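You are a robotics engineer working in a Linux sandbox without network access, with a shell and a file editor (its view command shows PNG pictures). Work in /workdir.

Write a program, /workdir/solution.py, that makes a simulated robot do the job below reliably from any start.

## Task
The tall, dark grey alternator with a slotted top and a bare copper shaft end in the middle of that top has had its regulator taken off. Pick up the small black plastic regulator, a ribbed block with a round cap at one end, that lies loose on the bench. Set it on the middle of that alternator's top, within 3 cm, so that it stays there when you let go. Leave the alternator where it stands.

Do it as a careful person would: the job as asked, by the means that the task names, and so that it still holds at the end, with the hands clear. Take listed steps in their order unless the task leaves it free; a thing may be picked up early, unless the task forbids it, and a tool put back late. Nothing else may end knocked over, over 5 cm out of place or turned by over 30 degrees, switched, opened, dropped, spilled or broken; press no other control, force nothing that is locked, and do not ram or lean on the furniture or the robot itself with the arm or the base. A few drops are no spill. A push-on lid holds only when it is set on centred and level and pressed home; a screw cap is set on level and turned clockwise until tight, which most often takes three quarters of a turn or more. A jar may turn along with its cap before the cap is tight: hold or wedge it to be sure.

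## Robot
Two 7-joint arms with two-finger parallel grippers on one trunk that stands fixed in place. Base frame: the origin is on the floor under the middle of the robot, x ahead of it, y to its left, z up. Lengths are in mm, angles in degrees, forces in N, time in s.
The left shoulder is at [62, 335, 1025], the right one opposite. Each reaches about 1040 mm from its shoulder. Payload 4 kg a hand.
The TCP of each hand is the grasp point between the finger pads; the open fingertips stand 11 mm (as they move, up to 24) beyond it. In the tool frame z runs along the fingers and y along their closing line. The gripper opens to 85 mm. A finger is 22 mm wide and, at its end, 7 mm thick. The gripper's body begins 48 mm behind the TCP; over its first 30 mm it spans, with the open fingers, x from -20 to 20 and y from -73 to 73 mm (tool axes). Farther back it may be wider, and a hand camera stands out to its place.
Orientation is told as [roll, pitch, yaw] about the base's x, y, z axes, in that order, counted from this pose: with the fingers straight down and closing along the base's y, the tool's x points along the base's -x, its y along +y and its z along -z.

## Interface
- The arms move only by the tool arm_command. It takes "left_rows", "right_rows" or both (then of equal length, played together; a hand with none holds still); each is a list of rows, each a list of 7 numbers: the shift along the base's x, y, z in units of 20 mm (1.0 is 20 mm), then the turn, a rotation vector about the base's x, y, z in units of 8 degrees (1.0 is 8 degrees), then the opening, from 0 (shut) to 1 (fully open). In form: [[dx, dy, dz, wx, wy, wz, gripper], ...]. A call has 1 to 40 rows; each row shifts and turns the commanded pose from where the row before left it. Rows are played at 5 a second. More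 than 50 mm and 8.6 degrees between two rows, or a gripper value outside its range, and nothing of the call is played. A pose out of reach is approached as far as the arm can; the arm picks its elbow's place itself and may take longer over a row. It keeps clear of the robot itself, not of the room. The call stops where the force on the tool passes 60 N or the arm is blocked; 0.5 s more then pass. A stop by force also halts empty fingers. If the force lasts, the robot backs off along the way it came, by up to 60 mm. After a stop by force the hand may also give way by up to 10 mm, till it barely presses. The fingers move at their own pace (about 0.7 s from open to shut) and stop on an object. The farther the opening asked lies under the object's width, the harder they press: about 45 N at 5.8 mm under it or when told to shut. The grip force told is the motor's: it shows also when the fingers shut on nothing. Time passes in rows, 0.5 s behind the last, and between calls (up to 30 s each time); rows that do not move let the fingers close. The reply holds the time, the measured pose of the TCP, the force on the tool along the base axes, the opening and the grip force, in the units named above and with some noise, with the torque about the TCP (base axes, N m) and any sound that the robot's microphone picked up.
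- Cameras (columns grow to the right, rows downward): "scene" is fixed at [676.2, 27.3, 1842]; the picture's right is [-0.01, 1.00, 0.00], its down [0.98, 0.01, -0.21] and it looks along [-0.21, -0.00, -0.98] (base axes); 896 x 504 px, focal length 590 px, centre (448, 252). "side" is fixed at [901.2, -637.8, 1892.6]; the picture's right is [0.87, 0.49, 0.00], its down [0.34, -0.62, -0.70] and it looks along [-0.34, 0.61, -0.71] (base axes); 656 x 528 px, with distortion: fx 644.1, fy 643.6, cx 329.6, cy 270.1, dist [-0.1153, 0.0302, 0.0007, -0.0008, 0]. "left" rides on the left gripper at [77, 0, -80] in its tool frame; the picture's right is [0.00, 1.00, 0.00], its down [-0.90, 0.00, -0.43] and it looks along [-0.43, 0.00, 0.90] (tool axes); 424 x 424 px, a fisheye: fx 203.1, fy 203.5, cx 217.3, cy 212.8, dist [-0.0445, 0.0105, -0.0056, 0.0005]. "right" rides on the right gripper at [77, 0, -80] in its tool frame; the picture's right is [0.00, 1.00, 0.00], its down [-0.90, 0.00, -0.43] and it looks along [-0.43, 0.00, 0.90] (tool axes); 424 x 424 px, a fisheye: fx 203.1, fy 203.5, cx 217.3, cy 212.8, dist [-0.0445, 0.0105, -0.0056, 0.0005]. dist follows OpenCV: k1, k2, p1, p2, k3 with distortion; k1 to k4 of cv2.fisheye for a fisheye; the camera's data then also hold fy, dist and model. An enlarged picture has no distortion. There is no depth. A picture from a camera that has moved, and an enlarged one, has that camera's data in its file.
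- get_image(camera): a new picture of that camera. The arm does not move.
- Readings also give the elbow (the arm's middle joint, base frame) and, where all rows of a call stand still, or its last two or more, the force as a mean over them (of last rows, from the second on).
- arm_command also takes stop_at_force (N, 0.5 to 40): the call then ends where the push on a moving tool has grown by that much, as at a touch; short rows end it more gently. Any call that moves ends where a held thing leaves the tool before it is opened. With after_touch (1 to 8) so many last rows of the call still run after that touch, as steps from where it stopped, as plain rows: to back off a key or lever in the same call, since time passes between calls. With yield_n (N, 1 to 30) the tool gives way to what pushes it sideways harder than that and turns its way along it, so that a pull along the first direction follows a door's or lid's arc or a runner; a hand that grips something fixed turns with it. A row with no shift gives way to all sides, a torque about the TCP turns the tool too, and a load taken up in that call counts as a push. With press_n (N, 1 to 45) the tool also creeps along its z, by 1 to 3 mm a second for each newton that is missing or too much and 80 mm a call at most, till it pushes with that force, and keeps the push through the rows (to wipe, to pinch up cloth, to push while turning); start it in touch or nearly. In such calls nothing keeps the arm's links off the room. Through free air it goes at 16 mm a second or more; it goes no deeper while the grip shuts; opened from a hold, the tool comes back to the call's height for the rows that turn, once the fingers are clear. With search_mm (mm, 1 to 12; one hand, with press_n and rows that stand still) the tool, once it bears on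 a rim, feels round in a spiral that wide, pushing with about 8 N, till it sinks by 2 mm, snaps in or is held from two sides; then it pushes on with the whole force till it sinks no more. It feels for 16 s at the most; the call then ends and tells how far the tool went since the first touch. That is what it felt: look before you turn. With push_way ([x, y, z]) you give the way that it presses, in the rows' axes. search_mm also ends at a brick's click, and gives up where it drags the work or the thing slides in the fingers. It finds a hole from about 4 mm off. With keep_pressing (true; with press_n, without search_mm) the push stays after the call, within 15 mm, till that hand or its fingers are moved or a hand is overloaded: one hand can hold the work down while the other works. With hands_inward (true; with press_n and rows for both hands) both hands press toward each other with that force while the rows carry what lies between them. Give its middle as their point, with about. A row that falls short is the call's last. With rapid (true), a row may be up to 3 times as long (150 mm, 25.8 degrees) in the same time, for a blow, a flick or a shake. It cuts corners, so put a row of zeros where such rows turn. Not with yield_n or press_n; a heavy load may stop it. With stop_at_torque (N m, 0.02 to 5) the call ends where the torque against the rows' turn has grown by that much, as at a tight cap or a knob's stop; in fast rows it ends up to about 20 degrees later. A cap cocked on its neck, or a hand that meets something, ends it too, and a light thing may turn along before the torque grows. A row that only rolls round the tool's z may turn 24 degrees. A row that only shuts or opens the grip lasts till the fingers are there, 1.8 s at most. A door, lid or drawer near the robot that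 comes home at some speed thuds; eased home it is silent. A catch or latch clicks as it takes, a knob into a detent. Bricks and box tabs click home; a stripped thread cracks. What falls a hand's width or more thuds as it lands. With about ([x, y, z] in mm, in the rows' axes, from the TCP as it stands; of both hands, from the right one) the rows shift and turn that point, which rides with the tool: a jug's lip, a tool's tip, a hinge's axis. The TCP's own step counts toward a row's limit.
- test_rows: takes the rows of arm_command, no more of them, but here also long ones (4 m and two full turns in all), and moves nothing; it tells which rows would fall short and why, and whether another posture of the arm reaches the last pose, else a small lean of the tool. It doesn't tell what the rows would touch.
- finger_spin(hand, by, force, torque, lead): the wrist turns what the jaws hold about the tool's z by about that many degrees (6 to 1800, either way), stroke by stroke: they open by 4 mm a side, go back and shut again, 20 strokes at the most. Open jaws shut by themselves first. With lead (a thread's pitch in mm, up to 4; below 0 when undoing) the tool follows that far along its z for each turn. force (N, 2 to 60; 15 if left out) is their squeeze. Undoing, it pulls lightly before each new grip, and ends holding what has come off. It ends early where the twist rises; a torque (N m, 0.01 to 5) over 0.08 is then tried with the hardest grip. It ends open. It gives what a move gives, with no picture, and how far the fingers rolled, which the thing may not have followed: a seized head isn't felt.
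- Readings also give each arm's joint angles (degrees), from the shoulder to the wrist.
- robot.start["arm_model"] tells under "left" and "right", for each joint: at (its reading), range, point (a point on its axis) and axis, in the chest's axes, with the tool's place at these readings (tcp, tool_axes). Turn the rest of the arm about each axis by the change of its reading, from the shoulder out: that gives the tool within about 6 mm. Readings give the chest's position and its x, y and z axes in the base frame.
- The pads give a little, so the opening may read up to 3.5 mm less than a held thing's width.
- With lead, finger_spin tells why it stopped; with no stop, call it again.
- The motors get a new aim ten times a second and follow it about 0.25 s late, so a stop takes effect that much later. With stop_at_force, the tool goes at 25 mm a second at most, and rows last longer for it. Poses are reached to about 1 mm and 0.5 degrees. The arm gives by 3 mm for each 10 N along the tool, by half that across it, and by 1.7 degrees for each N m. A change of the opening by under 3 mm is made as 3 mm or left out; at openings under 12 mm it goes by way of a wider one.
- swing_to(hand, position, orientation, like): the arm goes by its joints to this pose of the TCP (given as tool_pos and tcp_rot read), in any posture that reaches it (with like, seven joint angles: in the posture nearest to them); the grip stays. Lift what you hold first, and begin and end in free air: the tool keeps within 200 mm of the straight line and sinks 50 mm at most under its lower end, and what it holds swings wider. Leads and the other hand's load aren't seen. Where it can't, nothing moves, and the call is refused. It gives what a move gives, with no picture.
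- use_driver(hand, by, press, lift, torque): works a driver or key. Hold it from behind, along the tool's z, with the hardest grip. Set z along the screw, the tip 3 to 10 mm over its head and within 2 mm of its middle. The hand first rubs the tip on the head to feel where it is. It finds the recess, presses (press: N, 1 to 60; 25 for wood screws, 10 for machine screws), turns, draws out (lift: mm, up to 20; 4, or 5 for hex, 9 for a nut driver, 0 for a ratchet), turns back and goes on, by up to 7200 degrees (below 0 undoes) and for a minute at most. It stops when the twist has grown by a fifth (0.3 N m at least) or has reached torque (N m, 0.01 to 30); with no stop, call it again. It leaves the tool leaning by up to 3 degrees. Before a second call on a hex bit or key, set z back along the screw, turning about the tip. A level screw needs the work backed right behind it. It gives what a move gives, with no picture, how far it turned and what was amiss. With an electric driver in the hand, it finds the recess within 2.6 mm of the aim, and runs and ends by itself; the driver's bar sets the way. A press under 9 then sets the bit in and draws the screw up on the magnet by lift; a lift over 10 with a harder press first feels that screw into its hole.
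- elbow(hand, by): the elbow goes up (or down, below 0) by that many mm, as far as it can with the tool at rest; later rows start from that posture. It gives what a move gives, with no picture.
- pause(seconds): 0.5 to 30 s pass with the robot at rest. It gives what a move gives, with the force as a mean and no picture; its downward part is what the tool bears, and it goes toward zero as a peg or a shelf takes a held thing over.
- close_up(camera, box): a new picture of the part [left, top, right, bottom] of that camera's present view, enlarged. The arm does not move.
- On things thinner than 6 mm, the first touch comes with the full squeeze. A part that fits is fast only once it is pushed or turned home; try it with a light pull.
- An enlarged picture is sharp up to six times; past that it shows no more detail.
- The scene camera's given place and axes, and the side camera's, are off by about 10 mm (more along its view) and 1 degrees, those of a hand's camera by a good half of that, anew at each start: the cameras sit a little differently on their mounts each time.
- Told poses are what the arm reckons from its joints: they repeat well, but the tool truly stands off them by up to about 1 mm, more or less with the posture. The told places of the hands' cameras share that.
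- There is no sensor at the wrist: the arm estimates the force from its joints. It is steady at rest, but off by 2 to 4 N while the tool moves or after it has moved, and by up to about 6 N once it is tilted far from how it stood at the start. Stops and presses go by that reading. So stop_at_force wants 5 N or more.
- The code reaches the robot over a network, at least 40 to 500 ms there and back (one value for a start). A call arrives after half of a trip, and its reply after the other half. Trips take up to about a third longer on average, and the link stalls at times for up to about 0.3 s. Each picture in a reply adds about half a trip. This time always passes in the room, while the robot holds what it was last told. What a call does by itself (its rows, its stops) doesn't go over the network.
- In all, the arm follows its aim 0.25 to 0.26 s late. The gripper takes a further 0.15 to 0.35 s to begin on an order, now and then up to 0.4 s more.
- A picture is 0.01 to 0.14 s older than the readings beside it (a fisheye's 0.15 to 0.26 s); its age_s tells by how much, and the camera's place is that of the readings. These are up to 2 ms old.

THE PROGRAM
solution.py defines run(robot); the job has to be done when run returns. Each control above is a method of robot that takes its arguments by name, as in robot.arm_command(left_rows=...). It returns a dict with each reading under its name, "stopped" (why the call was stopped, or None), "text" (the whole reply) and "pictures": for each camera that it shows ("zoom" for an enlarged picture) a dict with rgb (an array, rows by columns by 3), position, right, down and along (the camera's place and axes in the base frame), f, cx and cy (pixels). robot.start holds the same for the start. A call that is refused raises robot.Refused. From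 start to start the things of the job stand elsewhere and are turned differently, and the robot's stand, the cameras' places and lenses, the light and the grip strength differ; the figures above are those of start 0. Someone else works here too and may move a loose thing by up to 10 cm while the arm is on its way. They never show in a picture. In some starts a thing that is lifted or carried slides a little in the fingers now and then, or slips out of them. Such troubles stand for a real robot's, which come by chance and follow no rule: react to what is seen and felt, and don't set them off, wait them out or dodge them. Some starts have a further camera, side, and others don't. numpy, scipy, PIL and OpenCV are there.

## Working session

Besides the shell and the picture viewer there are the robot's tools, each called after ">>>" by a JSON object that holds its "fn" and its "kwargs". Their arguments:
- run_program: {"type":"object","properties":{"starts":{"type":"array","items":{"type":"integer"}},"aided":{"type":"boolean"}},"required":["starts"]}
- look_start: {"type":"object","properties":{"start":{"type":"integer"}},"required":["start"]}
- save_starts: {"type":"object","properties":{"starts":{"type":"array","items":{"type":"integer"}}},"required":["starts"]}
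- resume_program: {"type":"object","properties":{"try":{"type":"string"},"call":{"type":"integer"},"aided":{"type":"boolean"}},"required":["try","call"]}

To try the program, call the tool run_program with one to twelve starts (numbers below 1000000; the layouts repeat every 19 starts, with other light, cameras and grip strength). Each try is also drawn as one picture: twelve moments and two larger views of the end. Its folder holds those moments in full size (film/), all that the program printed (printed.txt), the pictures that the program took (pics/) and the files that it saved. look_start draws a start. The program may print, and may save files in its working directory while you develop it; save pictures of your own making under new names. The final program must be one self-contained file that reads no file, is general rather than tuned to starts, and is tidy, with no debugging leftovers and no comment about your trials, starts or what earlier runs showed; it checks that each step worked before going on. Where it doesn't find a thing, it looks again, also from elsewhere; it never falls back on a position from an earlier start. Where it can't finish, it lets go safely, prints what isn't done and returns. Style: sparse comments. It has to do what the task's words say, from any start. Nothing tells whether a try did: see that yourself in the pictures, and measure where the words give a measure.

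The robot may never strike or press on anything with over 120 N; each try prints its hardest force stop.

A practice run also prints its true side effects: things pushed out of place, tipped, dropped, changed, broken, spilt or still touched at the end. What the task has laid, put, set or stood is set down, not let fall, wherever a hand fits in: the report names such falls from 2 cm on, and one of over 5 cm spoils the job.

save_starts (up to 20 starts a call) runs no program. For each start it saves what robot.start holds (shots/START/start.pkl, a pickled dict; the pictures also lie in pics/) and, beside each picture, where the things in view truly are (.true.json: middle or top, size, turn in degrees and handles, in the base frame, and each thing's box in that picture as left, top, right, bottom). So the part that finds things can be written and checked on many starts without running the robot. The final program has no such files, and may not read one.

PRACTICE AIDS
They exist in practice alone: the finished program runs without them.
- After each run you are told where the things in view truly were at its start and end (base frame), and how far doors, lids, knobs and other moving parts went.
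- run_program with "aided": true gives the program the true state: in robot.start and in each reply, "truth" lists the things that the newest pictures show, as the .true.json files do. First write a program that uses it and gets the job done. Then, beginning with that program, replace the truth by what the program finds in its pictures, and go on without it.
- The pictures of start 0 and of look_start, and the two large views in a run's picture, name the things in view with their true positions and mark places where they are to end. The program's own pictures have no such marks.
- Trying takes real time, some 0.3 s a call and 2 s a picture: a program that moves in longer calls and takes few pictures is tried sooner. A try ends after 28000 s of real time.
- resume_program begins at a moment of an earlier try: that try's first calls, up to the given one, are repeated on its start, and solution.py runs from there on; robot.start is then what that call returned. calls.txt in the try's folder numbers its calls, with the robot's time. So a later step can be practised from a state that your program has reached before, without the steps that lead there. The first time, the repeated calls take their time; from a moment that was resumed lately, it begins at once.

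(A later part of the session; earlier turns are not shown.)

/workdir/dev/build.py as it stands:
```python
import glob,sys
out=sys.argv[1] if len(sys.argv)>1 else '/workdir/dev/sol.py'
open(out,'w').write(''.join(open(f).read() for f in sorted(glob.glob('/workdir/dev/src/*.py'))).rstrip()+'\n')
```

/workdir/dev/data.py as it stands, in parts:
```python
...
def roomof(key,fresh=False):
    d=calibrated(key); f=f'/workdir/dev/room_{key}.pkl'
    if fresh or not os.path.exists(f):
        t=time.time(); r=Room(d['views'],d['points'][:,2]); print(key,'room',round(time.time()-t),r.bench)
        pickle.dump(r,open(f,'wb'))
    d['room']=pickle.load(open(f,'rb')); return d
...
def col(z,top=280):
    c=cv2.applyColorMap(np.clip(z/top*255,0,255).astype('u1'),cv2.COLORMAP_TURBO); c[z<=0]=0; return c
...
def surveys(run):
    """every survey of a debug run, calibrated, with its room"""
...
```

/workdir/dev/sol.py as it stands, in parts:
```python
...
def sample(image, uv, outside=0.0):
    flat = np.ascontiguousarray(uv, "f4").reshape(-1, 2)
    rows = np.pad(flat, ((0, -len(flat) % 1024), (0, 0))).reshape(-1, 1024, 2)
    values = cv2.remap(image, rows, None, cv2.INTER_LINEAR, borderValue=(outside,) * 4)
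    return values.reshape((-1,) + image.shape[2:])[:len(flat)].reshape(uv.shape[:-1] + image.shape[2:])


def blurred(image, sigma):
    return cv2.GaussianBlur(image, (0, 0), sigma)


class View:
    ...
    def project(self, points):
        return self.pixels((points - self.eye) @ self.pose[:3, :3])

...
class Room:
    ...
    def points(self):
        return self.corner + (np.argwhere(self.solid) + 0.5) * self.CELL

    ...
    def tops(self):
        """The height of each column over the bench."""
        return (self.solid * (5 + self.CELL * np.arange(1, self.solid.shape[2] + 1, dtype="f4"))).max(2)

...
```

```bash
cd /workdir; cat dev/src/6_*.py
```

```text
# Planning

# What the fingers can hold, its width, and how far their closing line may be turned and slanted from x.
HOLDS = [(BODY, 42, (40, 4)), (CAP, 29, (50, 22)), (Prism(rect(-9.3, 9.3, -43, -36), 3, 14), 19, (6, 8))]
OUTLINE = Prism(rect(-30, 30, -43, 43), 0, 28)
MARKS = np.array([(x, y, z) for x, y, z in [(5, 0, 23), (5, 10, 23), (8, -8, 19), (8, -21, 19), (24, 9, 2), (7, -42, 15)]
                  for x in (x, -x)], float)
BALANCE = np.array([0.0, -2.0, 0.0])
SEAT = np.array([2.5, 0.0, 0.0])
TOP_SOLIDS = [pin(0, 0, 66, -HEIGHT, -26, sides=24), pin(0, 0, 54, -30, -7, sides=24), pin(*STUD, 4, -8, 9)]
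SPARE, RELEASE, STAND_OFF, LIFT, HOVER = 22.0, 14.0, 55.0, 8.0, 28.0
TIGHTEST = -9.0


@functools.cache
def hand_points(width):
    return np.vstack([skin(HAND, 16), skin(fingers(width)[:2], 6), skin(fingers(width)[2:], 11)])


def backed(T, by):
    return T @ pose([0, 0, -by])


def legs(path, step, angle):
    """The poses along a path, no farther apart than that."""
    poses = []
    for A, B in zip(path, path[1:]):
        n = int(max(norm(B[:3, 3] - A[:3, 3]) / step, norm(turn_between(A, B)) / angle)) + 1
        poses.append(between(A, B, np.arange(1, n + 1) / n))
    return np.concatenate(poses)


def in_sight(held, width):
    """How well the camera sees the bright marks of the regulator, held in these ways."""
    eye = CAMERA[:3, 3]
    rays = apply(held, MARKS) - eye
    ways = unit(rays).reshape(-1, 3)
    free = np.min([prism.hit(eye, ways)[0] for prism in fingers(width) + HAND[:1]], axis=0) > norm(rays, axis=-1).ravel()
    free &= ways @ CAMERA[:3, 2] > 0.72
    facing = -(unit(rays[:, 0]) * held[:, :3, 2]).sum(1)
    return free.reshape(rays.shape[:2]).mean(1) * np.clip(facing / 0.6, 0.3, 1)


def holding(part, hold, choices):
    """Tool poses, widths and merits of grasps: turn, slant, pitch, shift, rise and spin in each row of choices."""
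    prism, width, _ = HOLDS[hold]
    angle, slant, pitch, shift, rise, spin = choices.T
    foot, height = np.split(prism.corners, 2)[0], np.ptp(prism.corners[:, 2])
    extent = polar(1, angle) @ foot.T
    sides = softmax(np.stack([-extent, extent], 1), axis=2) @ foot
    lines = (sides[:, :, None] + np.outer(np.arange(1, height), UP)).reshape(len(choices), -1, 3)
    tools = part @ pose(sides.mean(1) + height / 2 * UP) @ turn("z", angle - 90) @ turn("x", 180 + slant) @ turn("y", pitch)
    tips = np.array([(x, side * (w / 2 + y), fingertip(w)) for x in (-11, 11) for y in (0, 8)
                     for side in (-1, 1) for w in (width, width + SPARE)])
    corners = apply(tools, tips)
    lowest = np.take_along_axis(corners, corners[..., 2:].argmin(1)[:, None], 1)[:, 0] - tools[:, :3, 3]
    level = unit(np.cross(tools[:, :3, 1], UP))
    upward = np.cross(level, tools[:, :3, 1])
    floor = max(apply(part, prism.corners)[:, 2].min(), apply(part, REGULATOR_SKIN)[:, 2].min() + 3.5)
    lift = (floor + np.abs(rise) - corners[..., 2].min(1)) / upward[:, 2]
    tools = shifted(tools, level * (shift - (lowest * level).sum(1))[:, None] + upward * lift[:, None]) @ turn("z", spin)

    local, tip = inv(tools) @ part, fingertip(width)
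    x, _, z = np.moveaxis(apply(local, lines), -1, 0)
    cover = np.clip(np.minimum(11 - np.abs(x), tip - z) / 5, 0, 1).reshape(len(choices), 2, -1).sum(2).min(1)
    depth = np.where(np.abs(x) < 9, tip - z, 0).reshape(len(choices), 2, -1).max(2).min(1)
    good = (cover >= 4) & (tools[:, 2, 2] < -0.35)
    rest = thinned(REGULATOR_SKIN[gap([prism], REGULATOR_SKIN) > 0.5], 3)
    for points in (rest[::10], rest):
        x, y, z = np.moveaxis(apply(local[good], points), -1, 0)
        swept = (np.abs(x) < 12.5) & (z < tip + 2) & (np.abs(y) > width / 2 + 0.7)
        good[good] = ~(swept | ((z < -38) & (np.abs(x) < 25))).any(1)
    merit = np.minimum(cover, 12) / 2 + np.minimum(depth, 20) / 2 + 8 * (prism is BODY) - np.abs(angle) / 15 - np.abs(slant) / 2
    return tools, width, np.where(good, merit, -np.inf)


class Limb:
    """What the left arm can reach."""

    def __init__(self, shoulder):
        self.shoulder = shoulder

    def posture(self, T):
        """With the elbow up: wrist, elbow, the wrist's bend and the last joint's angle."""
        upper, lower = 421.0, 314.0
        wrist = apply(T, WRIST[None])[..., 0, :]
        span, way = norm(wrist - self.shoulder, axis=-1, keepdims=True), unit(wrist - self.shoulder)
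        out = (span ** 2 + upper ** 2 - lower ** 2) / (2 * span)
        elbow = self.shoulder + way * out + unit(UP - way * way[..., 2:]) * np.sqrt(np.maximum(upper ** 2 - out ** 2, 0))
        x, y, z = np.einsum("...i,...ij->j...", unit(wrist - elbow), T[..., :3, :3])
        return wrist, elbow, np.degrees(np.arccos(z)), -np.degrees(np.arctan2(y, x))

    def reach(self, T):
        """How far the arm is from its limits; below 0 it is past them."""
        wrist, _, bend, roll = self.posture(T)
        return np.min([724 - norm(wrist - self.shoulder, axis=-1), 113 - bend, bend - 15, 165 - np.abs(roll)], axis=0)


class Planner(Limb):
    def __init__(self, room, shoulder):
        super().__init__(shoulder)
        self.room = room

    def slack(self, T, body):
        """The room that is left about the body's points and the forearm, beyond what they need."""
        points, need = apply(T, body), np.clip(0.1 * norm(body, axis=1), 4, 12)
        wrist, elbow, _, _ = self.posture(T)
        forearm = wrist[..., None, :] + np.linspace(0.1, 1, 10)[:, None] * (elbow - wrist)[..., None, :]
        bench = 4 * (points[..., 2] - self.room.bench - need + 2)
        return np.minimum(np.minimum(self.room.gap(points) - need, bench).min(-1), self.room.gap(forearm).min(-1) - 60)

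    def route(self, start, goal, body, part):
        """A short path with room about it, found by nudging two stops on the way. Returns it and its least room."""
        twist = self.posture(goal)[3] - self.posture(start)[3]
        untwisted = goal @ turn("z", -twist)
        angle = abs(twist) + norm(turn_between(start, untwisted))

        def judged(stops):
            stops = np.vstack([np.zeros(4), np.clip(stops, [-300, -300, -300, 0], [300, 300, 300, 100]), [0, 0, 0, 100]])
            stops[:, :3] += np.outer(stops[:, 3] / 100, goal[:3, 3] - start[:3, 3])
            steps = np.vstack([np.linspace(a, b, int(max(norm(b[:3] - a[:3]) / 12, abs(b[3] - a[3]) * angle / 400)) + 2)[1:]
                               for a, b in zip(stops, stops[1:])])
            path = between(start, untwisted, steps[:, 3] / 100) @ turn("z", steps[:, 3] / 100 * twist)
            path[:, :3, 3] = start[:3, 3] + steps[:, :3]
            left = np.minimum(self.slack(path, body), 3 * self.reach(path))
            if part is not None:
                left = np.minimum(left, gap([OUTLINE], apply(inv(part) @ path, body)).min(-1))
            length = norm(np.diff(stops[:, :3], axis=0), axis=1).sum()
            narrow = np.maximum(12 - left, 0) ** 2 / 8 + np.maximum(30 - left, 0) / 30
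            return length / 10 + len(path) / 2 + narrow.sum() + 20 * max(-left.min(), 0), path, left.min()

        firsts = [np.array([[*(-a * start[:3, 2] + b * UP), 0], [*(-a * goal[:3, 2] + b * UP), 100]])
                  for a, b in ((0, 0), (60, 0), (130, 0), (220, 0), (0, 80), (130, 80))]
        (cost, path, left), stops = min(((judged(s), s) for s in firsts), key=lambda j: j[0][0])
        for size in np.repeat(np.geomspace(60, 8, 20), 8):
            trial = stops + rng.normal(0, size, (2, 4)) * (rng.random((2, 4)) < 0.5)
            result = judged(trial)
            if result[0] < cost:
                (cost, path, left), stops = result, trial
        return path, left

    def placing(self, alternator, held, width, tool, inertia=25, sight=0.35):
        """The tool pose that sets the held regulator level on the shaft, little turned from this one, and its merit."""
        now = inv(alternator) @ tool @ held
        yaws = np.degrees(np.arctan2(now[1, 0], now[0, 0])) + np.arange(0, 360, 4.0)
        seated = pose(SEAT) @ turn("z", yaws) @ pose(-BALANCE)
        tools = alternator @ seated @ inv(held)
        stud = polar(*STUD, np.arange(0, 10, 3.0))
        part = gap(REGULATOR.parts, apply(inv(seated), stud)).min(-1) - 4
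        jaws = gap(fingers(width) + fingers(width + RELEASE), apply(inv(tools) @ alternator, stud)).min(-1) - 4
        reach = np.min([self.reach(T) for T in (tools, shifted(tools, HOVER * UP), backed(tools, STAND_OFF))], axis=0)
        slack = self.slack(shifted(tools, 10 * UP), hand_points(round(width)))
        merit = (np.minimum(np.minimum(part, jaws), 8) + 4 * np.abs(np.sin(np.radians(yaws))) + np.minimum(reach, 10) / 3
                 - np.abs(self.posture(tools)[3] - self.posture(tool)[3]) / inertia)
        merit[(reach < 0) | (np.minimum(part, jaws) < 2) | (slack < 0) | (in_sight(held[None], width) < sight)] = -np.inf
        return tools[merit.argmax()], merit.max()

    def open_place(self, start):
        """A place on the bench near the start, with room about it and over it."""
        places = start * [1, 1, 0] + grid(*[np.arange(-300, 301, 8.0)] * 2, self.room.bench).reshape(-1, 3)
        low, high = (self.room.gap(places + h * UP) for h in (10, 160))
        merit = np.minimum(np.minimum(low - 50, self.room.inset(places) - 70), 10) + np.minimum(high, 100) / 4
        merit -= norm(places - start, axis=1) / 25 + np.maximum(norm(places - self.shoulder, axis=1) - 720, 0) / 3
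        return places[merit.argmax()]

    def free_at(self, tools, width, lift):
        """The least room about the hand at these poses, over them and behind them; none if out of reach."""
        poses = (tools, shifted(tools, lift * UP), backed(tools, STAND_OFF / 2), backed(tools, STAND_OFF))
        body, slack = hand_points(round(width)), np.where(np.min([self.reach(T) for T in poses], axis=0) > 0, 0, -np.inf)
        for points in (body[::12], body):
            good = slack > TIGHTEST
            slack[good] = np.min([self.slack(T[good], points) for T in poses], axis=0)
        return slack

    def righting(self, place, held, width, count):
        """The tool pose that sets the held regulator on the bench there, as upright as can be, and its merit."""
        tools = leaning(*rng.uniform([90, 0, -180], [270, 88, 180], (count, 3)).T)
        tools = tools[np.argsort(tilt(tools @ held))[:count // 5]]
        points = apply(tools @ held, REGULATOR_SKIN[::6])
        tools[:, :3, 3] = place - np.c_[points.mean(1)[:, :2], points[..., 2].min(1)]
        slack = self.free_at(tools, width + RELEASE, HOVER)
        merit = np.where(slack > -2, np.minimum(slack, 6) - np.maximum(tilt(tools @ held), 10) / 2, -np.inf)
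        return tools[merit.argmax()], merit.max()

    def picks(self, part, alternator, roll):
        """Grasps and their widths, the best first."""
        leans, home = np.arange(60), np.degrees(np.arctan2(*(self.shoulder - alternator[:3, 3])[1::-1]))
        wrists = apply(shifted(leaning(home, leans, 0), alternator[:3, 3] + 45 * UP), WRIST[None])[:, 0]
        least_lean = (norm(wrists - self.shoulder, axis=1) > 690).sum()

        def judged(hold, choices):
            tools, width, merit = holding(part, hold, choices)
            good = np.isfinite(merit) & (self.reach(tools) > 0)
            tools, merit, choices = tools[good], merit[good], choices[good]
            slack, held = self.free_at(tools, width + SPARE, LIFT / 2), inv(tools) @ part
            # Once the regulator is level, the hand must lean enough to reach the top, and not lie too flat.
            lean, sight = 180 - tilt(held), in_sight(held, width)
            too_flat = np.maximum(lean - np.where(held[:, 0, 2] > 0, 80, 60), 0)
            unfit = np.maximum(least_lean - lean, 0) + 50 * np.maximum(0.5 - sight, 0) + too_flat
            merit += (np.minimum(slack, 10) + 2 * np.minimum(slack, 2) + 10 * sight - np.minimum(unfit, 15) - too_flat / 2
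                      + np.minimum(self.reach(tools), 10) / 4 - 10 * tools[:, 2, 2] - np.abs(self.posture(tools)[3] - roll) / 60)
            return merit, choices, tools, slack

        found, place = [], self.open_place(middle(part))
        for (hold, (_, width, limits)), spin in itertools.product(enumerate(HOLDS), (0, 180)):
            limits = np.array([*limits, 180, 12, 8])
            choices = np.c_[rng.uniform(-1, 1, (30000, 5)) * limits, np.full(30000, spin)]
            merit, choices, tools, slack = judged(hold, choices)
            for size in np.geomspace(0.2, 0.02, 9) if len(merit) else ():
                best = choices[np.argsort(-merit)[:30]]
                more = rng.choice(best, 600)
                more[:, :5] = np.clip(more[:, :5] + size * rng.normal(size=(len(more), 5)) * [40, 30, 60, 20, 20], -limits, limits)
                merit, choices, tools, slack = judged(hold, np.vstack([best, more]))
            for i in [i for i in np.argsort(-merit) if slack[i] > TIGHTEST][:40:20]:
                held = inv(tools[i]) @ part
                onward = self.placing(alternator, held, width, tools[i])[1]
                if not np.isfinite(onward):
                    onward = self.righting(place, held, width, 2000)[1]
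                found.append((merit[i] + onward, tools[i], width, slack[i]))
        return [pick[1:] for pick in sorted(found, key=lambda pick: -pick[0]) if np.isfinite(pick[0])]
```

```bash
cd /workdir; cat dev/src/7_*.py dev/debug.py; cat /tmp/t9.py; cat dev/data.py dev/plantest.py
```

```text
# The arm

def tool_pose(reply, hand):
    T = pose(reply[hand + "_tool_pos"])
    T[:3, :3] = Rotation.from_euler("xyz", reply[hand + "_tcp_rot"], degrees=True).as_matrix()
    return T @ turn("y", 180)


def rows(poses, opening):
    shifts, turns = np.diff(poses[:, :3, 3], axis=0), turn_between(poses[:-1], poses[1:])
    return np.c_[shifts / 20, turns / 8, np.full(len(shifts), opening / OPEN)].tolist()


def near(A, B, distance, angle):
    return norm(A[:3, 3] - B[:3, 3]) < distance and norm(turn_between(A, B)) < angle


class Arm:
    """The left arm and its camera."""

    def __init__(self, robot):
        self.robot, self.opening, self.offset = robot, OPEN, np.eye(4)
        self.lens = View(robot.start["pictures"]["left"], OPEN)
        self.shoulder = np.add(robot.start["arm_model"]["left"]["point"][1], robot.start["chest position"])
        self.read(robot.start)

    def read(self, reply):
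        self.tool, self.width = tool_pose(reply, "left"), reply["left_grip_width"]
        self.joints, self.elbow = reply["left_joint angles"], reply["left_elbow"]

    def play(self, path, step, **guard):
        """Follows the path with the elbow up. Returns whether nothing stopped it."""
        poses = legs([self.tool, *path], step, 6)
        for i in range(0, len(poses), 15):
            stretch = np.array([self.tool, *legs([self.tool, *poses[i:i + 15]], step + 5, 8)])
            reply = self.robot.arm_command(left_rows=rows(stretch, self.opening), **guard)
            self.read(reply)
            if reply["stopped"] or not near(self.tool, stretch[-1], 25, 15):
                return False
            sag = Planner(None, self.shoulder).posture(self.tool)[1][2] - self.elbow[2]
            if sag > 20:
                self.read(self.robot.elbow(hand="left", by=float(sag)))
        return True

    def move(self, path, force=15):
        for way, tolerance in ((path, 1.5), (path[-1:], 3)):
            if not self.play(way, 20, stop_at_force=force):
                raise Trouble("the hand was stopped on its way")
            if near(self.tool, path[-1], tolerance, tolerance / 2):
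                return
        raise Trouble("the hand fell short")

    def reaches(self, path):
        poses = np.array([self.tool, *path[::-1][::len(path) // 40 + 1][::-1]])
        return "short" not in self.robot.test_rows(left_rows=rows(poses, self.opening))["text"]

    def wait(self, count=2):
        self.read(self.robot.arm_command(left_rows=[[0.0] * 6 + [self.opening / OPEN]] * count))

    def jaws(self, opening):
        self.opening = min(opening, OPEN)
        self.wait(6)

    def look(self, held):
        self.wait()
        return View(self.robot.get_image(camera="left")["pictures"]["left"], self.width, held, self.offset)

    def look_at(self, points):
        """An enlarged picture that shows these points, as far as they lie near the camera's axis."""
        self.wait()
        off = self.lens.pixels(apply(inv(self.tool @ CAMERA), points)) - self.lens.centre
        uv = self.lens.centre + unit(off) * np.minimum(norm(off, axis=1, keepdims=True), 155)
        half = max(np.ptp(uv, axis=0).max() / 2 + 6, 36)
        low = np.clip((uv.min(0) + uv.max(0)) / 2, half, len(self.lens.grey) - half) - half
        reply = self.robot.close_up(camera="left", box=[int(x) for x in (*low, *(low + 2 * half))])
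        return View(reply["pictures"]["zoom"], self.width, None, self.offset)


# The job

# The camera's place and the tool's azimuth, lean and spin.
SURVEY = np.array([shifted(leaning(azimuth, lean, spin) @ pose(-CAMERA[:3, 3]), place) for *place, azimuth, lean, spin in [
    (520, -20, 1260, 170, 28, 0), (500, 60, 1240, 185, 33, 0), (520, 160, 1270, 180, 20, 0),
    (530, 260, 1240, 172, 33, -20), (600, 60, 1290, 180, 25, -60), (600, -30, 1290, 160, 25, -100),
    (620, 160, 1320, 180, 12, -140), (650, -40, 1320, 150, 32, -180), (690, 60, 1320, 160, 30, -180),
    (710, 160, 1320, 180, 30, -180), (710, 260, 1320, 200, 28, -200), (610, 260, 1300, 180, 20, -260)]])
SURVEY_SHIFTS = [(0, 0, 0), (0, 20, 0), (0, 60, 10), (-20, -40, 10), (10, 110, 10), (-50, 0, 20), (0, -20, 0), (0, 0, 0)]
PARKED = [330, -330, 1200]


class Job:
    """Part is the regulator's pose where it lies, held its pose in the tool's frame; either may be None."""

    def __init__(self, robot):
        self.arm = Arm(robot)
        self.planner = self.alternator = self.part = self.held = None

    def body(self):
        hand = hand_points(round(self.arm.width))
        return hand if self.held is None else np.vstack([hand, apply(self.held, REGULATOR_SKIN[::6])])

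    def travel(self, goal):
        path, left = self.planner.route(self.arm.tool, goal, self.body(), self.part)
        if left < TIGHTEST:
            raise Trouble("there is no free way for the hand")
        self.arm.move(path)

    def withdraw(self):
        """Goes up to the nearest of the survey's poses."""
        rolls = self.planner.posture(SURVEY)[3] - self.planner.posture(self.arm.tool)[3]
        far = np.abs(rolls) + norm(SURVEY[:, :3, 3] - self.arm.tool[:3, 3], axis=1)
        self.travel(SURVEY[np.where(self.planner.reach(SURVEY) > 0, far, np.inf).argmin()])

    def survey(self, shift):
        arm, views = self.arm, []
        if self.planner:
            self.travel(SURVEY[0])
        if self.held is None:
            arm.opening = OPEN
        for stop in shifted(SURVEY, shift):
            if not arm.play([stop], 40):
                raise Trouble("the hand was stopped while looking round")
            views.append(arm.look(self.held))
        arm.offset, points = calibrate(views)
        room = Room(views, points[:, 2])
        self.planner, self.part = Planner(room, arm.shoulder), None
        alternator = find_alternator(room, views, self.alternator)
        if alternator is None:
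            raise Trouble("the alternator was not found")
        self.alternator = alternator
        guesses = likely_places(room, views) if self.held is None else []
        room.replace(alternator, [pin(0, 0, 72, -26, 25, sides=24)], 0, TOP_SOLIDS)
        if self.held is None:
            self.locate(guesses, views)

    def locate(self, guesses, views):
        """Looks closely at the likely places, each from two of the survey's poses, till the regulator is known."""
        for guess in guesses:
            point, close = middle(guess), []
            fit = [v for v in best_views(self.planner.room, views, point, 12)
                   if unit(point - v.eye) @ v.pose[:3, 2] > 0.78 and self.planner.reach(v.tool) > 0]
            for view in fit[:1] + [v for v in fit if unit(point - v.eye) @ unit(point - fit[0].eye) < 0.97][:1]:
                self.travel(view.tool)
                close.append(self.arm.look_at(point + polar(55, np.arange(0, 360, 45))))
            self.part = identify(guess, close) if close else None
            if self.part is not None:
                return self.planner.room.replace(self.part, REGULATOR.parts, 10)
        raise Trouble("the regulator was not found")

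    def follow(self, spread):
        """Looks for the regulator where it was last. Returns how it has moved."""
        part, score = fit_regulator(self.part, [self.arm.look_at(apply(self.part, OUTLINE.corners))], spread)
        if score < 1:
            self.part = None
            raise Trouble("the regulator is no longer where it was")
        change, self.part = part @ inv(self.part), part
        return change

    def approach(self):
        """Brings the open hand before the regulator. Returns the grasp and the width to be held."""
        arm, planner = self.arm, self.planner
        for grasp, width, _ in planner.picks(self.part, self.alternator, planner.posture(arm.tool)[3]):
            path, left = planner.route(arm.tool, backed(grasp, STAND_OFF), hand_points(width + SPARE), self.part)
            if left > TIGHTEST and arm.reaches([*path, grasp, shifted(grasp, LIFT * UP)]):
                arm.jaws(width + SPARE)
                arm.move(path)
                return grasp, width
        raise Trouble("there is no room to grasp the regulator")

    def pick(self):
        arm = self.arm
        for _ in range(4):
            planned, width = self.approach()
            grasp = self.follow(LYING) @ planned
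            if near(grasp, planned, 6, 6):
                break
        else:
            raise Trouble("the regulator does not lie still")
        try:
            arm.move([backed(grasp, STAND_OFF - 10), grasp], 10)
            if not near(self.follow(LYING / 2) @ grasp, grasp, 5, 6):
                raise Trouble("the regulator has moved")
            arm.jaws(0)
            if abs(arm.width - width) > 4:
                raise Trouble("the fingers missed the regulator")
        except Trouble:
            arm.jaws(width + SPARE)
            arm.play([backed(arm.tool, STAND_OFF)], 20, stop_at_force=15)
            raise
        self.held, self.part = inv(arm.tool) @ self.part, None
        arm.move([shifted(arm.tool, LIFT * UP)])

    def measure(self):
        """Looks how the regulator sits in the fingers, where it may have swung, and where the alternator is."""
        arm = self.arm
        view = arm.look_at(apply(arm.tool @ self.held, OUTLINE.corners))
        swings = pose([0, 0, 12]) @ turn("y", np.array([0, -20, 20, -40, 40])) @ pose([0, 0, -12])
        found = [fit_regulator(view.tool @ swing @ self.held, [view], LOOSE) for swing in swings]
        part, score = found[np.argmax([score + 0.1 * (i == 0) for i, (_, score) in enumerate(found)])]
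        if score < 1:
            raise Trouble("the regulator is not seen in the fingers")
        self.held = inv(view.tool) @ part
        view = arm.look_at(apply(self.alternator, polar(55, np.arange(0, 360, 30), -15)))
        view.hide(view.tool @ self.held, REGULATOR.parts)
        if ALTERNATOR.edges(self.alternator, view)[2].sum() > 80:
            alternator, score = ALTERNATOR.search(self.alternator, [view], STANDING)
            if score < 0.2:
                raise Trouble("the alternator is no longer where it was")
            self.alternator = alternator

    def seat(self, inertia):
        """The tool pose at which the regulator sits on the shaft, or None."""
        tool, merit = self.planner.placing(self.alternator, self.held, self.arm.width, self.arm.tool, inertia)
        return tool if np.isfinite(merit) else None

    def balanced(self):
        part = inv(self.alternator) @ self.arm.tool @ self.held
        off = apply(part, BALANCE[None])[0] - SEAT
        return norm(off[:2]) < 3 and abs(off[2]) < 5 and tilt(part) < 10

    def release(self):
        arm = self.arm
        self.part, self.held = arm.tool @ self.held, None
        arm.jaws(arm.width + RELEASE)
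        arm.move([backed(arm.tool, STAND_OFF)])

    def place(self):
        """Lowers the regulator till it touches the shaft, and lets go once it is seen in balance there."""
        arm, seat = self.arm, self.seat(25)
        for _ in range(8):
            if seat is None:
                self.put_down()
                raise Trouble("the regulator had to be set down for a new grasp")
            hover, touching = shifted(seat, HOVER * UP), False
            if near(arm.tool, hover, 18, 15):
                arm.move([shifted(seat, 12 * UP)], 8)
                touching = not arm.play([shifted(seat, -8 * UP)], 2, stop_at_force=5)
            else:
                self.travel(hover)
            self.measure()
            if touching and self.balanced():
                return self.release()
            if arm.tool[2, 3] < hover[2, 3] - 10:
                arm.move([shifted(arm.tool, (hover[2, 3] - arm.tool[2, 3]) * UP)])
            seat = self.seat(5)
        raise Trouble("the regulator did not come to rest on the shaft")

    def put_down(self):
        place = self.planner.open_place(self.arm.tool[:3, 3])
        tool, merit = self.planner.righting(place, self.held, self.arm.width, 12000)
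        if not np.isfinite(merit):
            raise Trouble("there is no room to set the regulator down")
        self.travel(shifted(tool, LIFT * UP))
        self.arm.play([shifted(tool, -2 * UP)], 2, stop_at_force=5)
        self.release()

    def off_middle(self):
        part = inv(self.alternator) @ self.part
        return norm(middle(part)[:2]) if abs(middle(part)[2] - 10) < 15 and tilt(part) < 40 else np.inf

    def check(self):
        self.follow(LOOSE)
        self.withdraw()
        self.follow(LOOSE)
        if self.off_middle() > 22:
            raise Trouble("the regulator lies off the middle")

    def feel(self):
        """Notes whether the regulator has left the fingers."""
        if self.held is not None:
            self.arm.wait(5)
            if self.arm.width < 8:
                self.held = None


def run(robot):
    right = tool_pose(robot.start, "right")
    robot.arm_command(right_rows=rows(shifted(right, np.linspace(0, PARKED - right[:3, 3], 12)), OPEN))
    job = Job(robot)
    for shift in SURVEY_SHIFTS:
        try:
            job.survey(shift)
            if job.held is None and job.off_middle() > 22:
                job.pick()
            if job.held is not None:
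                job.place()
            job.check()
            print(f"Done: the regulator rests on the alternator, {job.off_middle():.0f} mm from the middle.")
            return
        except (Trouble, robot.Refused) as trouble:
            print(f"Not yet: {trouble}.")
            job.feel()
    if job.held is not None:
        try:
            job.put_down()
        except (Trouble, robot.Refused) as trouble:
            print(f"The regulator is still in the fingers: {trouble}.")
    print("Not done: the regulator is not known to rest on the middle of the alternator.")


# ---- development hooks ----
import pickle, time, traceback
np.set_printoptions(precision=1, suppress=True, linewidth=200)
LOG = {}
def say(*a):
    print(*a, file=LOG['f'], flush=True)
def brief(T):
    return f"{T[:3,3]} rpy {Rotation.from_matrix(T[:3,:3]).as_euler('xyz', degrees=True)}"
def leanof(T):
    z = -T[:3, 2]
    return f"{T[:3,3]} lean {np.degrees(np.arccos(z[2])):.0f} az {np.degrees(np.arctan2(z[1],z[0]))%360:.0f} {'flip' if T[2,0]>0 else 'low'}"
class Spy:
    def __init__(s, robot):
        s.robot, s.start, s.Refused, s.data = robot, robot.start, robot.Refused, []
        s.truth = {t['name']: t for t in robot.start.get('truth', [])}
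    def __getattr__(s, name):
        def call(**k):
            r = getattr(s.robot, name)(**k)
            s.data.append((name, k, r))
            tr = {t['name']: t for t in r.get('truth', [])}
            s.truth.update(tr)
            reg = tr.get('spare regulator')
            reg = f" | reg {reg['centre']} yaw {reg['yaw']} tilt {reg['tilt']}" if reg else ''
            n = len(s.data)
            if name == 'arm_command' and 'left_rows' in k:
                rows_ = np.array(k['left_rows'])
                if np.abs(rows_[:, :6]).max() > 0 or len(rows_) > 2:
                    say(f"#{n} {r['clock']}s {len(rows_)}rows g{k.get('stop_at_force')} {leanof(tool_pose(r,'left'))} q567 {[round(q) for q in r['left_joint angles'][4:]]} F{r['left_ft_force']} w{r['left_grip_width']}{reg}", (r['stopped'] or '')[:150], 'REACH' if 'reach' in r['text'] else '', [l for l in r['text'].split('\n') if 'sound' in l or 'hear' in l] or '')
            elif name == 'test_rows':
                say(f"#{n} test", r['text'][:200])
            elif name == 'elbow':
                say(f"#{n} elbow {k['by']:.0f} -> {r['left_elbow']}")
            elif name == 'close_up':
                say(f"#{n} zoom{reg}")
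            return r
        return call
def traced(owner, name, show):
    space = globals() if owner is None else None
    f = space[name] if space else getattr(owner, name)
    def g(*a, **k):
        t = time.process_time()
        out = f(*a, **k)
        text = show(out, *a)
        if text is not None:
            say(f"   {name} ({time.process_time()-t:.1f}s) {text}")
        return out
    space.__setitem__(name, g) if space else setattr(owner, name, g)
def _search(o, m, T, views, spread):
    if views[0].bend is not None or m is not ALTERNATOR: return None
    LOG['looks'].append((len(LOG['spy'].data), False, T, o, views[0].width, inv(views[0].told) @ views[0].pose))
    return f"alt score {o[1]:.2f} {brief(o[0])}"
traced(Model, 'search', _search)
def _fit(o, T, views, spread):
    if views[0].bend is not None: return None
    n = len(LOG['spy'].data); L = LOG['looks']
    if L and L[-1][0] == n:
        if L[-1][3][1] + 0.1 > o[1]: return None
        L.pop()
    L.append((n, True, T, o, views[0].width, inv(views[0].told) @ views[0].pose))
    t = LOG['spy'].truth.get('spare regulator', dict(centre=0, tilt=0, yaw=0))
    return f"#{n} score {o[1]:.2f} err {middle(o[0]) - t['centre']} tilt {tilt(o[0]):.0f}/{t['tilt']} yaw {np.degrees(np.arctan2(o[0][1,0],o[0][0,0])):.0f}/{t['yaw']}"
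traced(None, 'fit_regulator', _fit)
traced(None, 'calibrate', lambda o, v: brief(o[0]))
traced(None, 'find_alternator', lambda o, r, v, l: f"bench {r.bench:.1f} " + ('none' if o is None else brief(o)) + f" true {LOG['spy'].truth.get('dirty alternator', {}).get('centre')}")
traced(None, 'likely_places', lambda o, *a: ' '.join(f'{middle(T)}/{tilt(T):.0f}' for T in o))
traced(None, 'identify', lambda o, g, v: f'{len(v)} views ' + (f'score {REGULATOR.score(o, v):.2f} ' if o is not None else '') + ('none' if o is None else f"{middle(o)} tilt {tilt(o):.0f}") + f" true {[LOG['spy'].truth.get('spare regulator', {}).get(k) for k in ('centre', 'yaw', 'tilt')]}")
traced(Planner, 'picks', lambda o, P, *a: f"{len(o)}" + ''.join(f"\n      w{p[1]} {leanof(p[0])} roll {P.posture(p[0])[3]:.0f} slack {p[2]:.1f}" for p in o[:3]))
traced(Planner, 'righting', lambda o, P, pl, held, w, n: None if n < 5000 else f"{leanof(o[0])} merit {o[1]:.0f} tilt {tilt(o[0] @ held):.0f}")
traced(Planner, 'route', lambda o, *a: f"{len(o[0])} poses left {o[1]:.1f}")
traced(Job, 'seat', lambda o, *a: 'none' if o is None else leanof(o))
traced(Job, 'balanced', lambda o, *a: str(o))
_run = run
SURVEY_SHIFTS = SURVEY_SHIFTS[:4]
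def run(robot):
    global print
    print = lambda *a, _p=print, **k: (_p(*a, **k), k or say('>>', *a))[0]
    LOG.update(f=open('log.txt', 'w'), spy=Spy(robot), looks=[])
    try:
        _run(LOG['spy'])
    finally:
        pickle.dump(dict(start=robot.start, calls=LOG['spy'].data, looks=LOG['looks']), open('data.pkl', 'wb'))
import sys; sys.path.insert(0,'/workdir/dev')
from plantest import *
ims=[]
for s in (surveys('017_start14')[0](0),surveys('013_start8')[0](1),surveys('018_start5')[0](0),roomof('0')):
    r=s['room']; t=time.time()
    air=r.distance>0; air[...,:12]=False
    pts=(r.corner+(np.argwhere(air)+0.5)*4).astype('f4'); on=on_strands(s['views'],pts); print(on.sum(),time.time()-t)
    im=cv2.resize(col(r.tops()),None,fx=2,fy=2,interpolation=0)//2
    for p in pts[on]: cv2.circle(im,(int((p[1]-r.corner[1])/2),int((p[0]-r.corner[0])/2)),1,(255,255,255) if p[2]>1060 else (255,0,255),-1)
    ims.append(im)
cv2.imwrite('pics/a.png',np.vstack([np.hstack(ims[:2]),np.hstack(ims[2:])]))
import pickle,sys,time,os
sys.path.insert(0,'/workdir/dev')
import subprocess; subprocess.run([sys.executable,'/workdir/dev/build.py'])
from sol import *
np.set_printoptions(precision=2,suppress=True,linewidth=170)
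def load(key):
    if key.startswith('o'):
        o=pickle.load(open(f'/workdir/runs/008_start{key[1:]}/survey.pkl','rb'))
        d=dict(survey=[dict(pic=v['raw'],truth=v['truth']) for v in o['views']],reg=[],alt=[],start=o['start'])
    else: d=pickle.load(open(f'/workdir/runs/010_start{key}/data.pkl','rb'))
    d['truth']={t['name']:t for v in d['survey'] for t in v['truth']}
    return d
def calibrated(key):
    d=load(key); views=[View(v['pic'],85) for v in d['survey']]
    f=f'/workdir/dev/cal_{key}.pkl'
    if not os.path.exists(f):
        t=time.time(); m,pts=calibrate(views); print('cal',time.time()-t)
        pickle.dump((m,pts,[inv(v.told)@v.pose for v in views]),open(f,'wb'))
    m,pts,offs=pickle.load(open(f,'rb'))
    for v,o in zip(views,offs): v.mount(o)
    d.update(views=views,mount=m,points=pts)
    return d
KEYS=['0','1','7','o0','o8','o14','o18']
def roomof(key,fresh=False):
    d=calibrated(key); f=f'/workdir/dev/room_{key}.pkl'
    if fresh or not os.path.exists(f):
        t=time.time(); r=Room(d['views'],d['points'][:,2]); print(key,'room',round(time.time()-t),r.bench)
        pickle.dump(r,open(f,'wb'))
    d['room']=pickle.load(open(f,'rb')); return d
def truepose(t,kind):
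    c=np.array(t['centre'],float)
    if kind=='reg': return pose(c-[0,0,14],[0,0,t['yaw']])
    return pose([c[0],c[1],1023],[0,0,t['yaw']+90])
def draw(model,T,v,size=600,half=None):
    k=size/v.grey.shape[1]; o=np.zeros(2)
    im=(255*(v.rgb[...,::-1]/255)**0.6).astype('u1')
    if half:
        h=half*v.scale(T[:3,3]); o=v.project(T[:3,3])-h; k=size/(2*h)
    im=cv2.warpAffine(im,np.array([[k,0,-o[0]*k],[0,k,-o[1]*k]]),(size,size),flags=cv2.INTER_CUBIC)
    p,a,s=model.edges(T,v)
    for (u,w),ss in zip((v.project(apply(T,p))-o)*k,s): cv2.circle(im,(int(u*8),int(w*8)),8,(0,255,0) if ss else (255,128,0),-1,shift=3)
    return im
def col(z,top=280):
    c=cv2.applyColorMap(np.clip(z/top*255,0,255).astype('u1'),cv2.COLORMAP_TURBO); c[z<=0]=0; return c
def roompic(r,alt,S=3):
    x0,y0=((alt[:2]+[-140,-160]-r.corner[:2])/4).astype(int); W,H=170,100
    o=r.corner+np.array([x0,y0,0])*4
    def show(m,marks):
        im=cv2.resize(col(m),None,fx=S,fy=S,interpolation=0)
        for a,b,rr in marks: cv2.circle(im,(int(b/4*S),int(a/4*S)),int(rr/4*S),(255,255,255),1)
        return im
    sub=r.solid[x0:x0+H,y0:y0+W]; zz=5+4*np.arange(1,81)
    a=alt-o; mk=[(a[0],a[1],68),(a[0]+112,a[1]+221,12)]
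    out=[show((sub*zz).max(2),mk),show((sub*zz)[:,:,:25].max(2),mk)]
    for y in (150,221):
        j=int((a[1]+y)/4); m=np.pad((sub[:,j-1:j+2].any(1)*zz).T[::-1],((20,0),(0,0))); xr=a[0]+112+(221-y)*.268
        out.append(show(m,[(400-(1070-o[2]),xr,12 if y>200 else 32)]))
    return np.hstack(out)
def surveys(run):
    """every survey of a debug run, calibrated, with its room"""
    f=f'/workdir/dev/sv_{run}.pkl'
    d=pickle.load(open(f'/workdir/runs/{run}/data.pkl','rb'))
    raw=[(n,r) for n,(name,k,r) in enumerate(d['calls']) if name=='get_image']
    cache=pickle.load(open(f,'rb')) if os.path.exists(f) else {}
    def get(i):
        part=raw[12*i:12*i+12]
        views=[View(r['pictures']['left'],d['calls'][n-1][2]['left_grip_width']) for n,r in part]
        if i not in cache:
            m,pts=calibrate(views); r=Room(views,pts[:,2]); r.distance=None; r.solid=np.packbits(r.solid)
            cache[i]=([inv(v.told)@v.pose for v in views],r); pickle.dump(cache,open(f,'wb'))
        offs,r0=cache[i]
        import copy; r=copy.copy(r0); r.solid=np.unpackbits(r0.solid).astype(bool).reshape(190,290,80); r.update()
        for v,o in zip(views,offs): v.mount(o)
        return dict(views=views,room=r,truth={t['name']:t for n,x in part for t in x.get('truth',[])})
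    return get,len(raw)//12
import sys; sys.path.insert(0,'/workdir/dev')
from data import *
def prep(k):
    d=roomof(k); r=d['room']; A=truepose(d['truth']['dirty alternator'],'alt'); T=truepose(d['truth']['spare regulator'],'reg')
    A[2,3]=r.bench+143; T[2,3]=r.bench
    r.replace(A,[pin(0,0,72,-26,25,sides=24)],0,TOP_SOLIDS); r.replace(T,REGULATOR.parts,10)
    return d,r,A,T,Planner(r,np.array([62,335,1025.]))
def desc(P,tool,T):
    z=-tool[:3,2]; h=inv(T)@tool
    return f"lean {np.degrees(np.arccos(z[2])):.0f} az {np.degrees(np.arctan2(z[1],z[0]))%360:.0f} {'flip' if tool[2,0]>0 else 'low'} roll {P.posture(tool)[3]:.0f} reach {P.reach(tool):.0f}"
if __name__=='__main__':
  for k in KEYS:
    d,r,A,T,P=prep(k); t=time.time(); pk=P.picks(T,A,-90); print(k,T[:2,3],len(pk),round(time.time()-t,1),len(hand_points(42.)))
    for tool,w in pk[:2]:
        held=inv(tool)@T; pl,m=P.placing(A,held,w,P.posture(tool)[3]); t=time.time()
        body=np.vstack([hand_points(w),apply(held,REGULATOR_SKIN[::6])])
        path,left=P.route(shifted(tool,LIFT*UP),shifted(pl,HOVER*UP),body)
        print('   ',w,desc(P,tool,T),'slack',P.slack(tool,hand_points(w+SPARE)).round(1),'| place',desc(P,pl,T),round(m,1),'| route',round(left,1),[(p[:3,3]-tool[:3,3]).round().astype(int).tolist() for p in path[1:]],round(time.time()-t,1))
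```

View /workdir/start0/pics/000_scene.png

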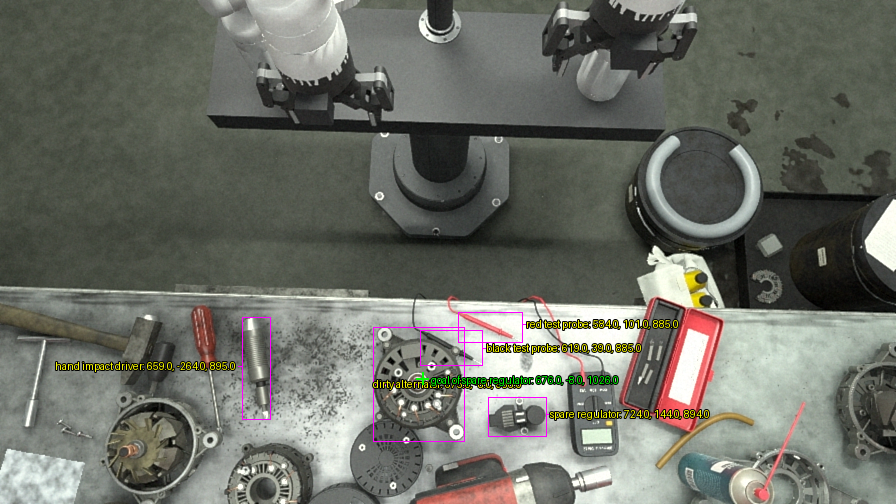

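```bash
cd /workdir; ls runs | tail -30; ls shots | head -30; ls runs/017_start14 runs/017_start14/pics | head -60; cat dev/lg.py
```

```text
009_start47
009_start53
009_start54
010_start0
010_start1
010_start7
011_start7
012_start14
013_start1
013_start8
014_start8
015_start10
015_start11
015_start2
015_start3
015_start4
015_start5
015_start6
015_start9
016_start14
017_start14
017_start18
017_start2
017_start5
018_start12
018_start13
018_start15
018_start18
018_start2
018_start5
0
1
10
11
12
13
14
15
16
17
18
19
2
3
4
5
6
7
8
9
runs/017_start14:
calls.txt
data.pkl
film
film.png
log.txt
pics
printed.txt
solution.py

runs/017_start14/pics:
000_left.json
000_left.png
000_right.json
000_right.png
000_scene.json
000_scene.png
000_side.json
000_side.png
005_left.json
005_left.png
009_left.json
009_left.png
012_left.json
012_left.png
016_left.json
016_left.png
019_left.json
019_left.png
023_left.json
023_left.png
027_left.json
027_left.png
030_left.json
030_left.png
034_left.json
034_left.png
037_left.json
037_left.png
041_left.json
041_left.png
044_left.json
044_left.png
055_zoom.json
055_zoom.png
065_zoom.json
065_zoom.png
073_zoom.json
073_zoom.png
082_zoom.json
082_zoom.png
091_zoom.json
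091_zoom.png
099_zoom.json
099_zoom.png
106_zoom.json
106_zoom.png
114_zoom.json
114_zoom.png
124_zoom.json
import sys,re
# prints a run's log without the survey moves
for d in sys.argv[1:]:
    print('==',d)
    for l in open(f'/workdir/runs/{d}/log.txt'):
        if 'gNone' in l and 'w85' in l or 'calibrate' in l or ' test every' in l or ' zoom' in l and '-z' not in d and 0: continue
        l=re.sub(r' +',' ',l.rstrip()); l=re.sub(r'F\[[^]]*\] ','',l); l=l.replace('the force on the tool changed by as much as was asked','TOUCH'); l=re.sub(r'; the commanded.*','',l)
        l=re.sub(r'\(\d+\.\ds\) ','',l).replace('.0,',',').replace('.0]',']').replace('(left hand)','').replace('[ ','[')
        print(l[:200])
```

```bash
cd /workdir; cat > /tmp/t9.py <<'EOF'
import sys; sys.path.insert(0,'/workdir/dev')
from plantest import *
def on_strands2(views, points):
    votes, seen = np.zeros((2, len(points)), "f4")
    for done, view in enumerate(views):
        colour = np.ptp(np.log(blurred(view.rgb, 0.6) + 15), axis=2)
        ridge = cv2.morphologyEx(colour, cv2.MORPH_TOPHAT, np.ones((5, 5)))
        thin = np.clip(ridge / 0.15, 0, 1) * (ridge > 0.5 * cv2.dilate(ridge, np.ones((5, 5)))) * view.free
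        left = (seen - votes < 2.5) & (done - votes < len(views) - 5)
        uv = view.project(points[left])
        votes[left] += sample(cv2.dilate(thin.astype('f4'), np.ones((2, 2))), uv + 0.5)
        seen[left] += sample(view.free, uv)
    return (votes >= 5.5) & (seen - votes < 2.5), votes, seen
ims=[]
for s in (surveys('017_start14')[0](0),surveys('013_start8')[0](1),surveys('018_start5')[0](0),roomof('0')):
    r=s['room']; t=time.time()
    air=r.distance>0; air[...,:12]=False; air[140:]=False
    pts=(r.corner+(np.argwhere(air)+0.5)*4).astype('f4'); on,votes,seen=on_strands2(s['views'],pts); print(on.sum(),time.time()-t)
    im=cv2.resize(col(r.tops()),None,fx=2,fy=2,interpolation=0)//2
    for p in pts[on]: cv2.circle(im,(int((p[1]-r.corner[1])/2),int((p[0]-r.corner[0])/2)),1,(255,255,255) if p[2]>1060 else (255,0,255),-1)
    ims.append(im)
    hi=pts[on][pts[on][:,2]>1000]; print(np.percentile(hi[:,2],[0,10,50,90,100]) if len(hi) else None)
cv2.imwrite('pics/a.png',np.vstack([np.hstack(ims[:2]),np.hstack(ims[2:])]))
EOF
python3 /tmp/t9.py
```

```text
196 3.009768009185791
[1061.21 1073.21 1081.21 1085.21 1089.21]
170 2.8098061084747314
[1017.17 1073.17 1081.17 1089.17 1093.17]
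482 2.870452404022217
[1064.32 1072.32 1080.32 1088.32 1200.32]
267 2.6888811588287354
[1065.68 1073.68 1081.68 1089.68 1097.68]
```

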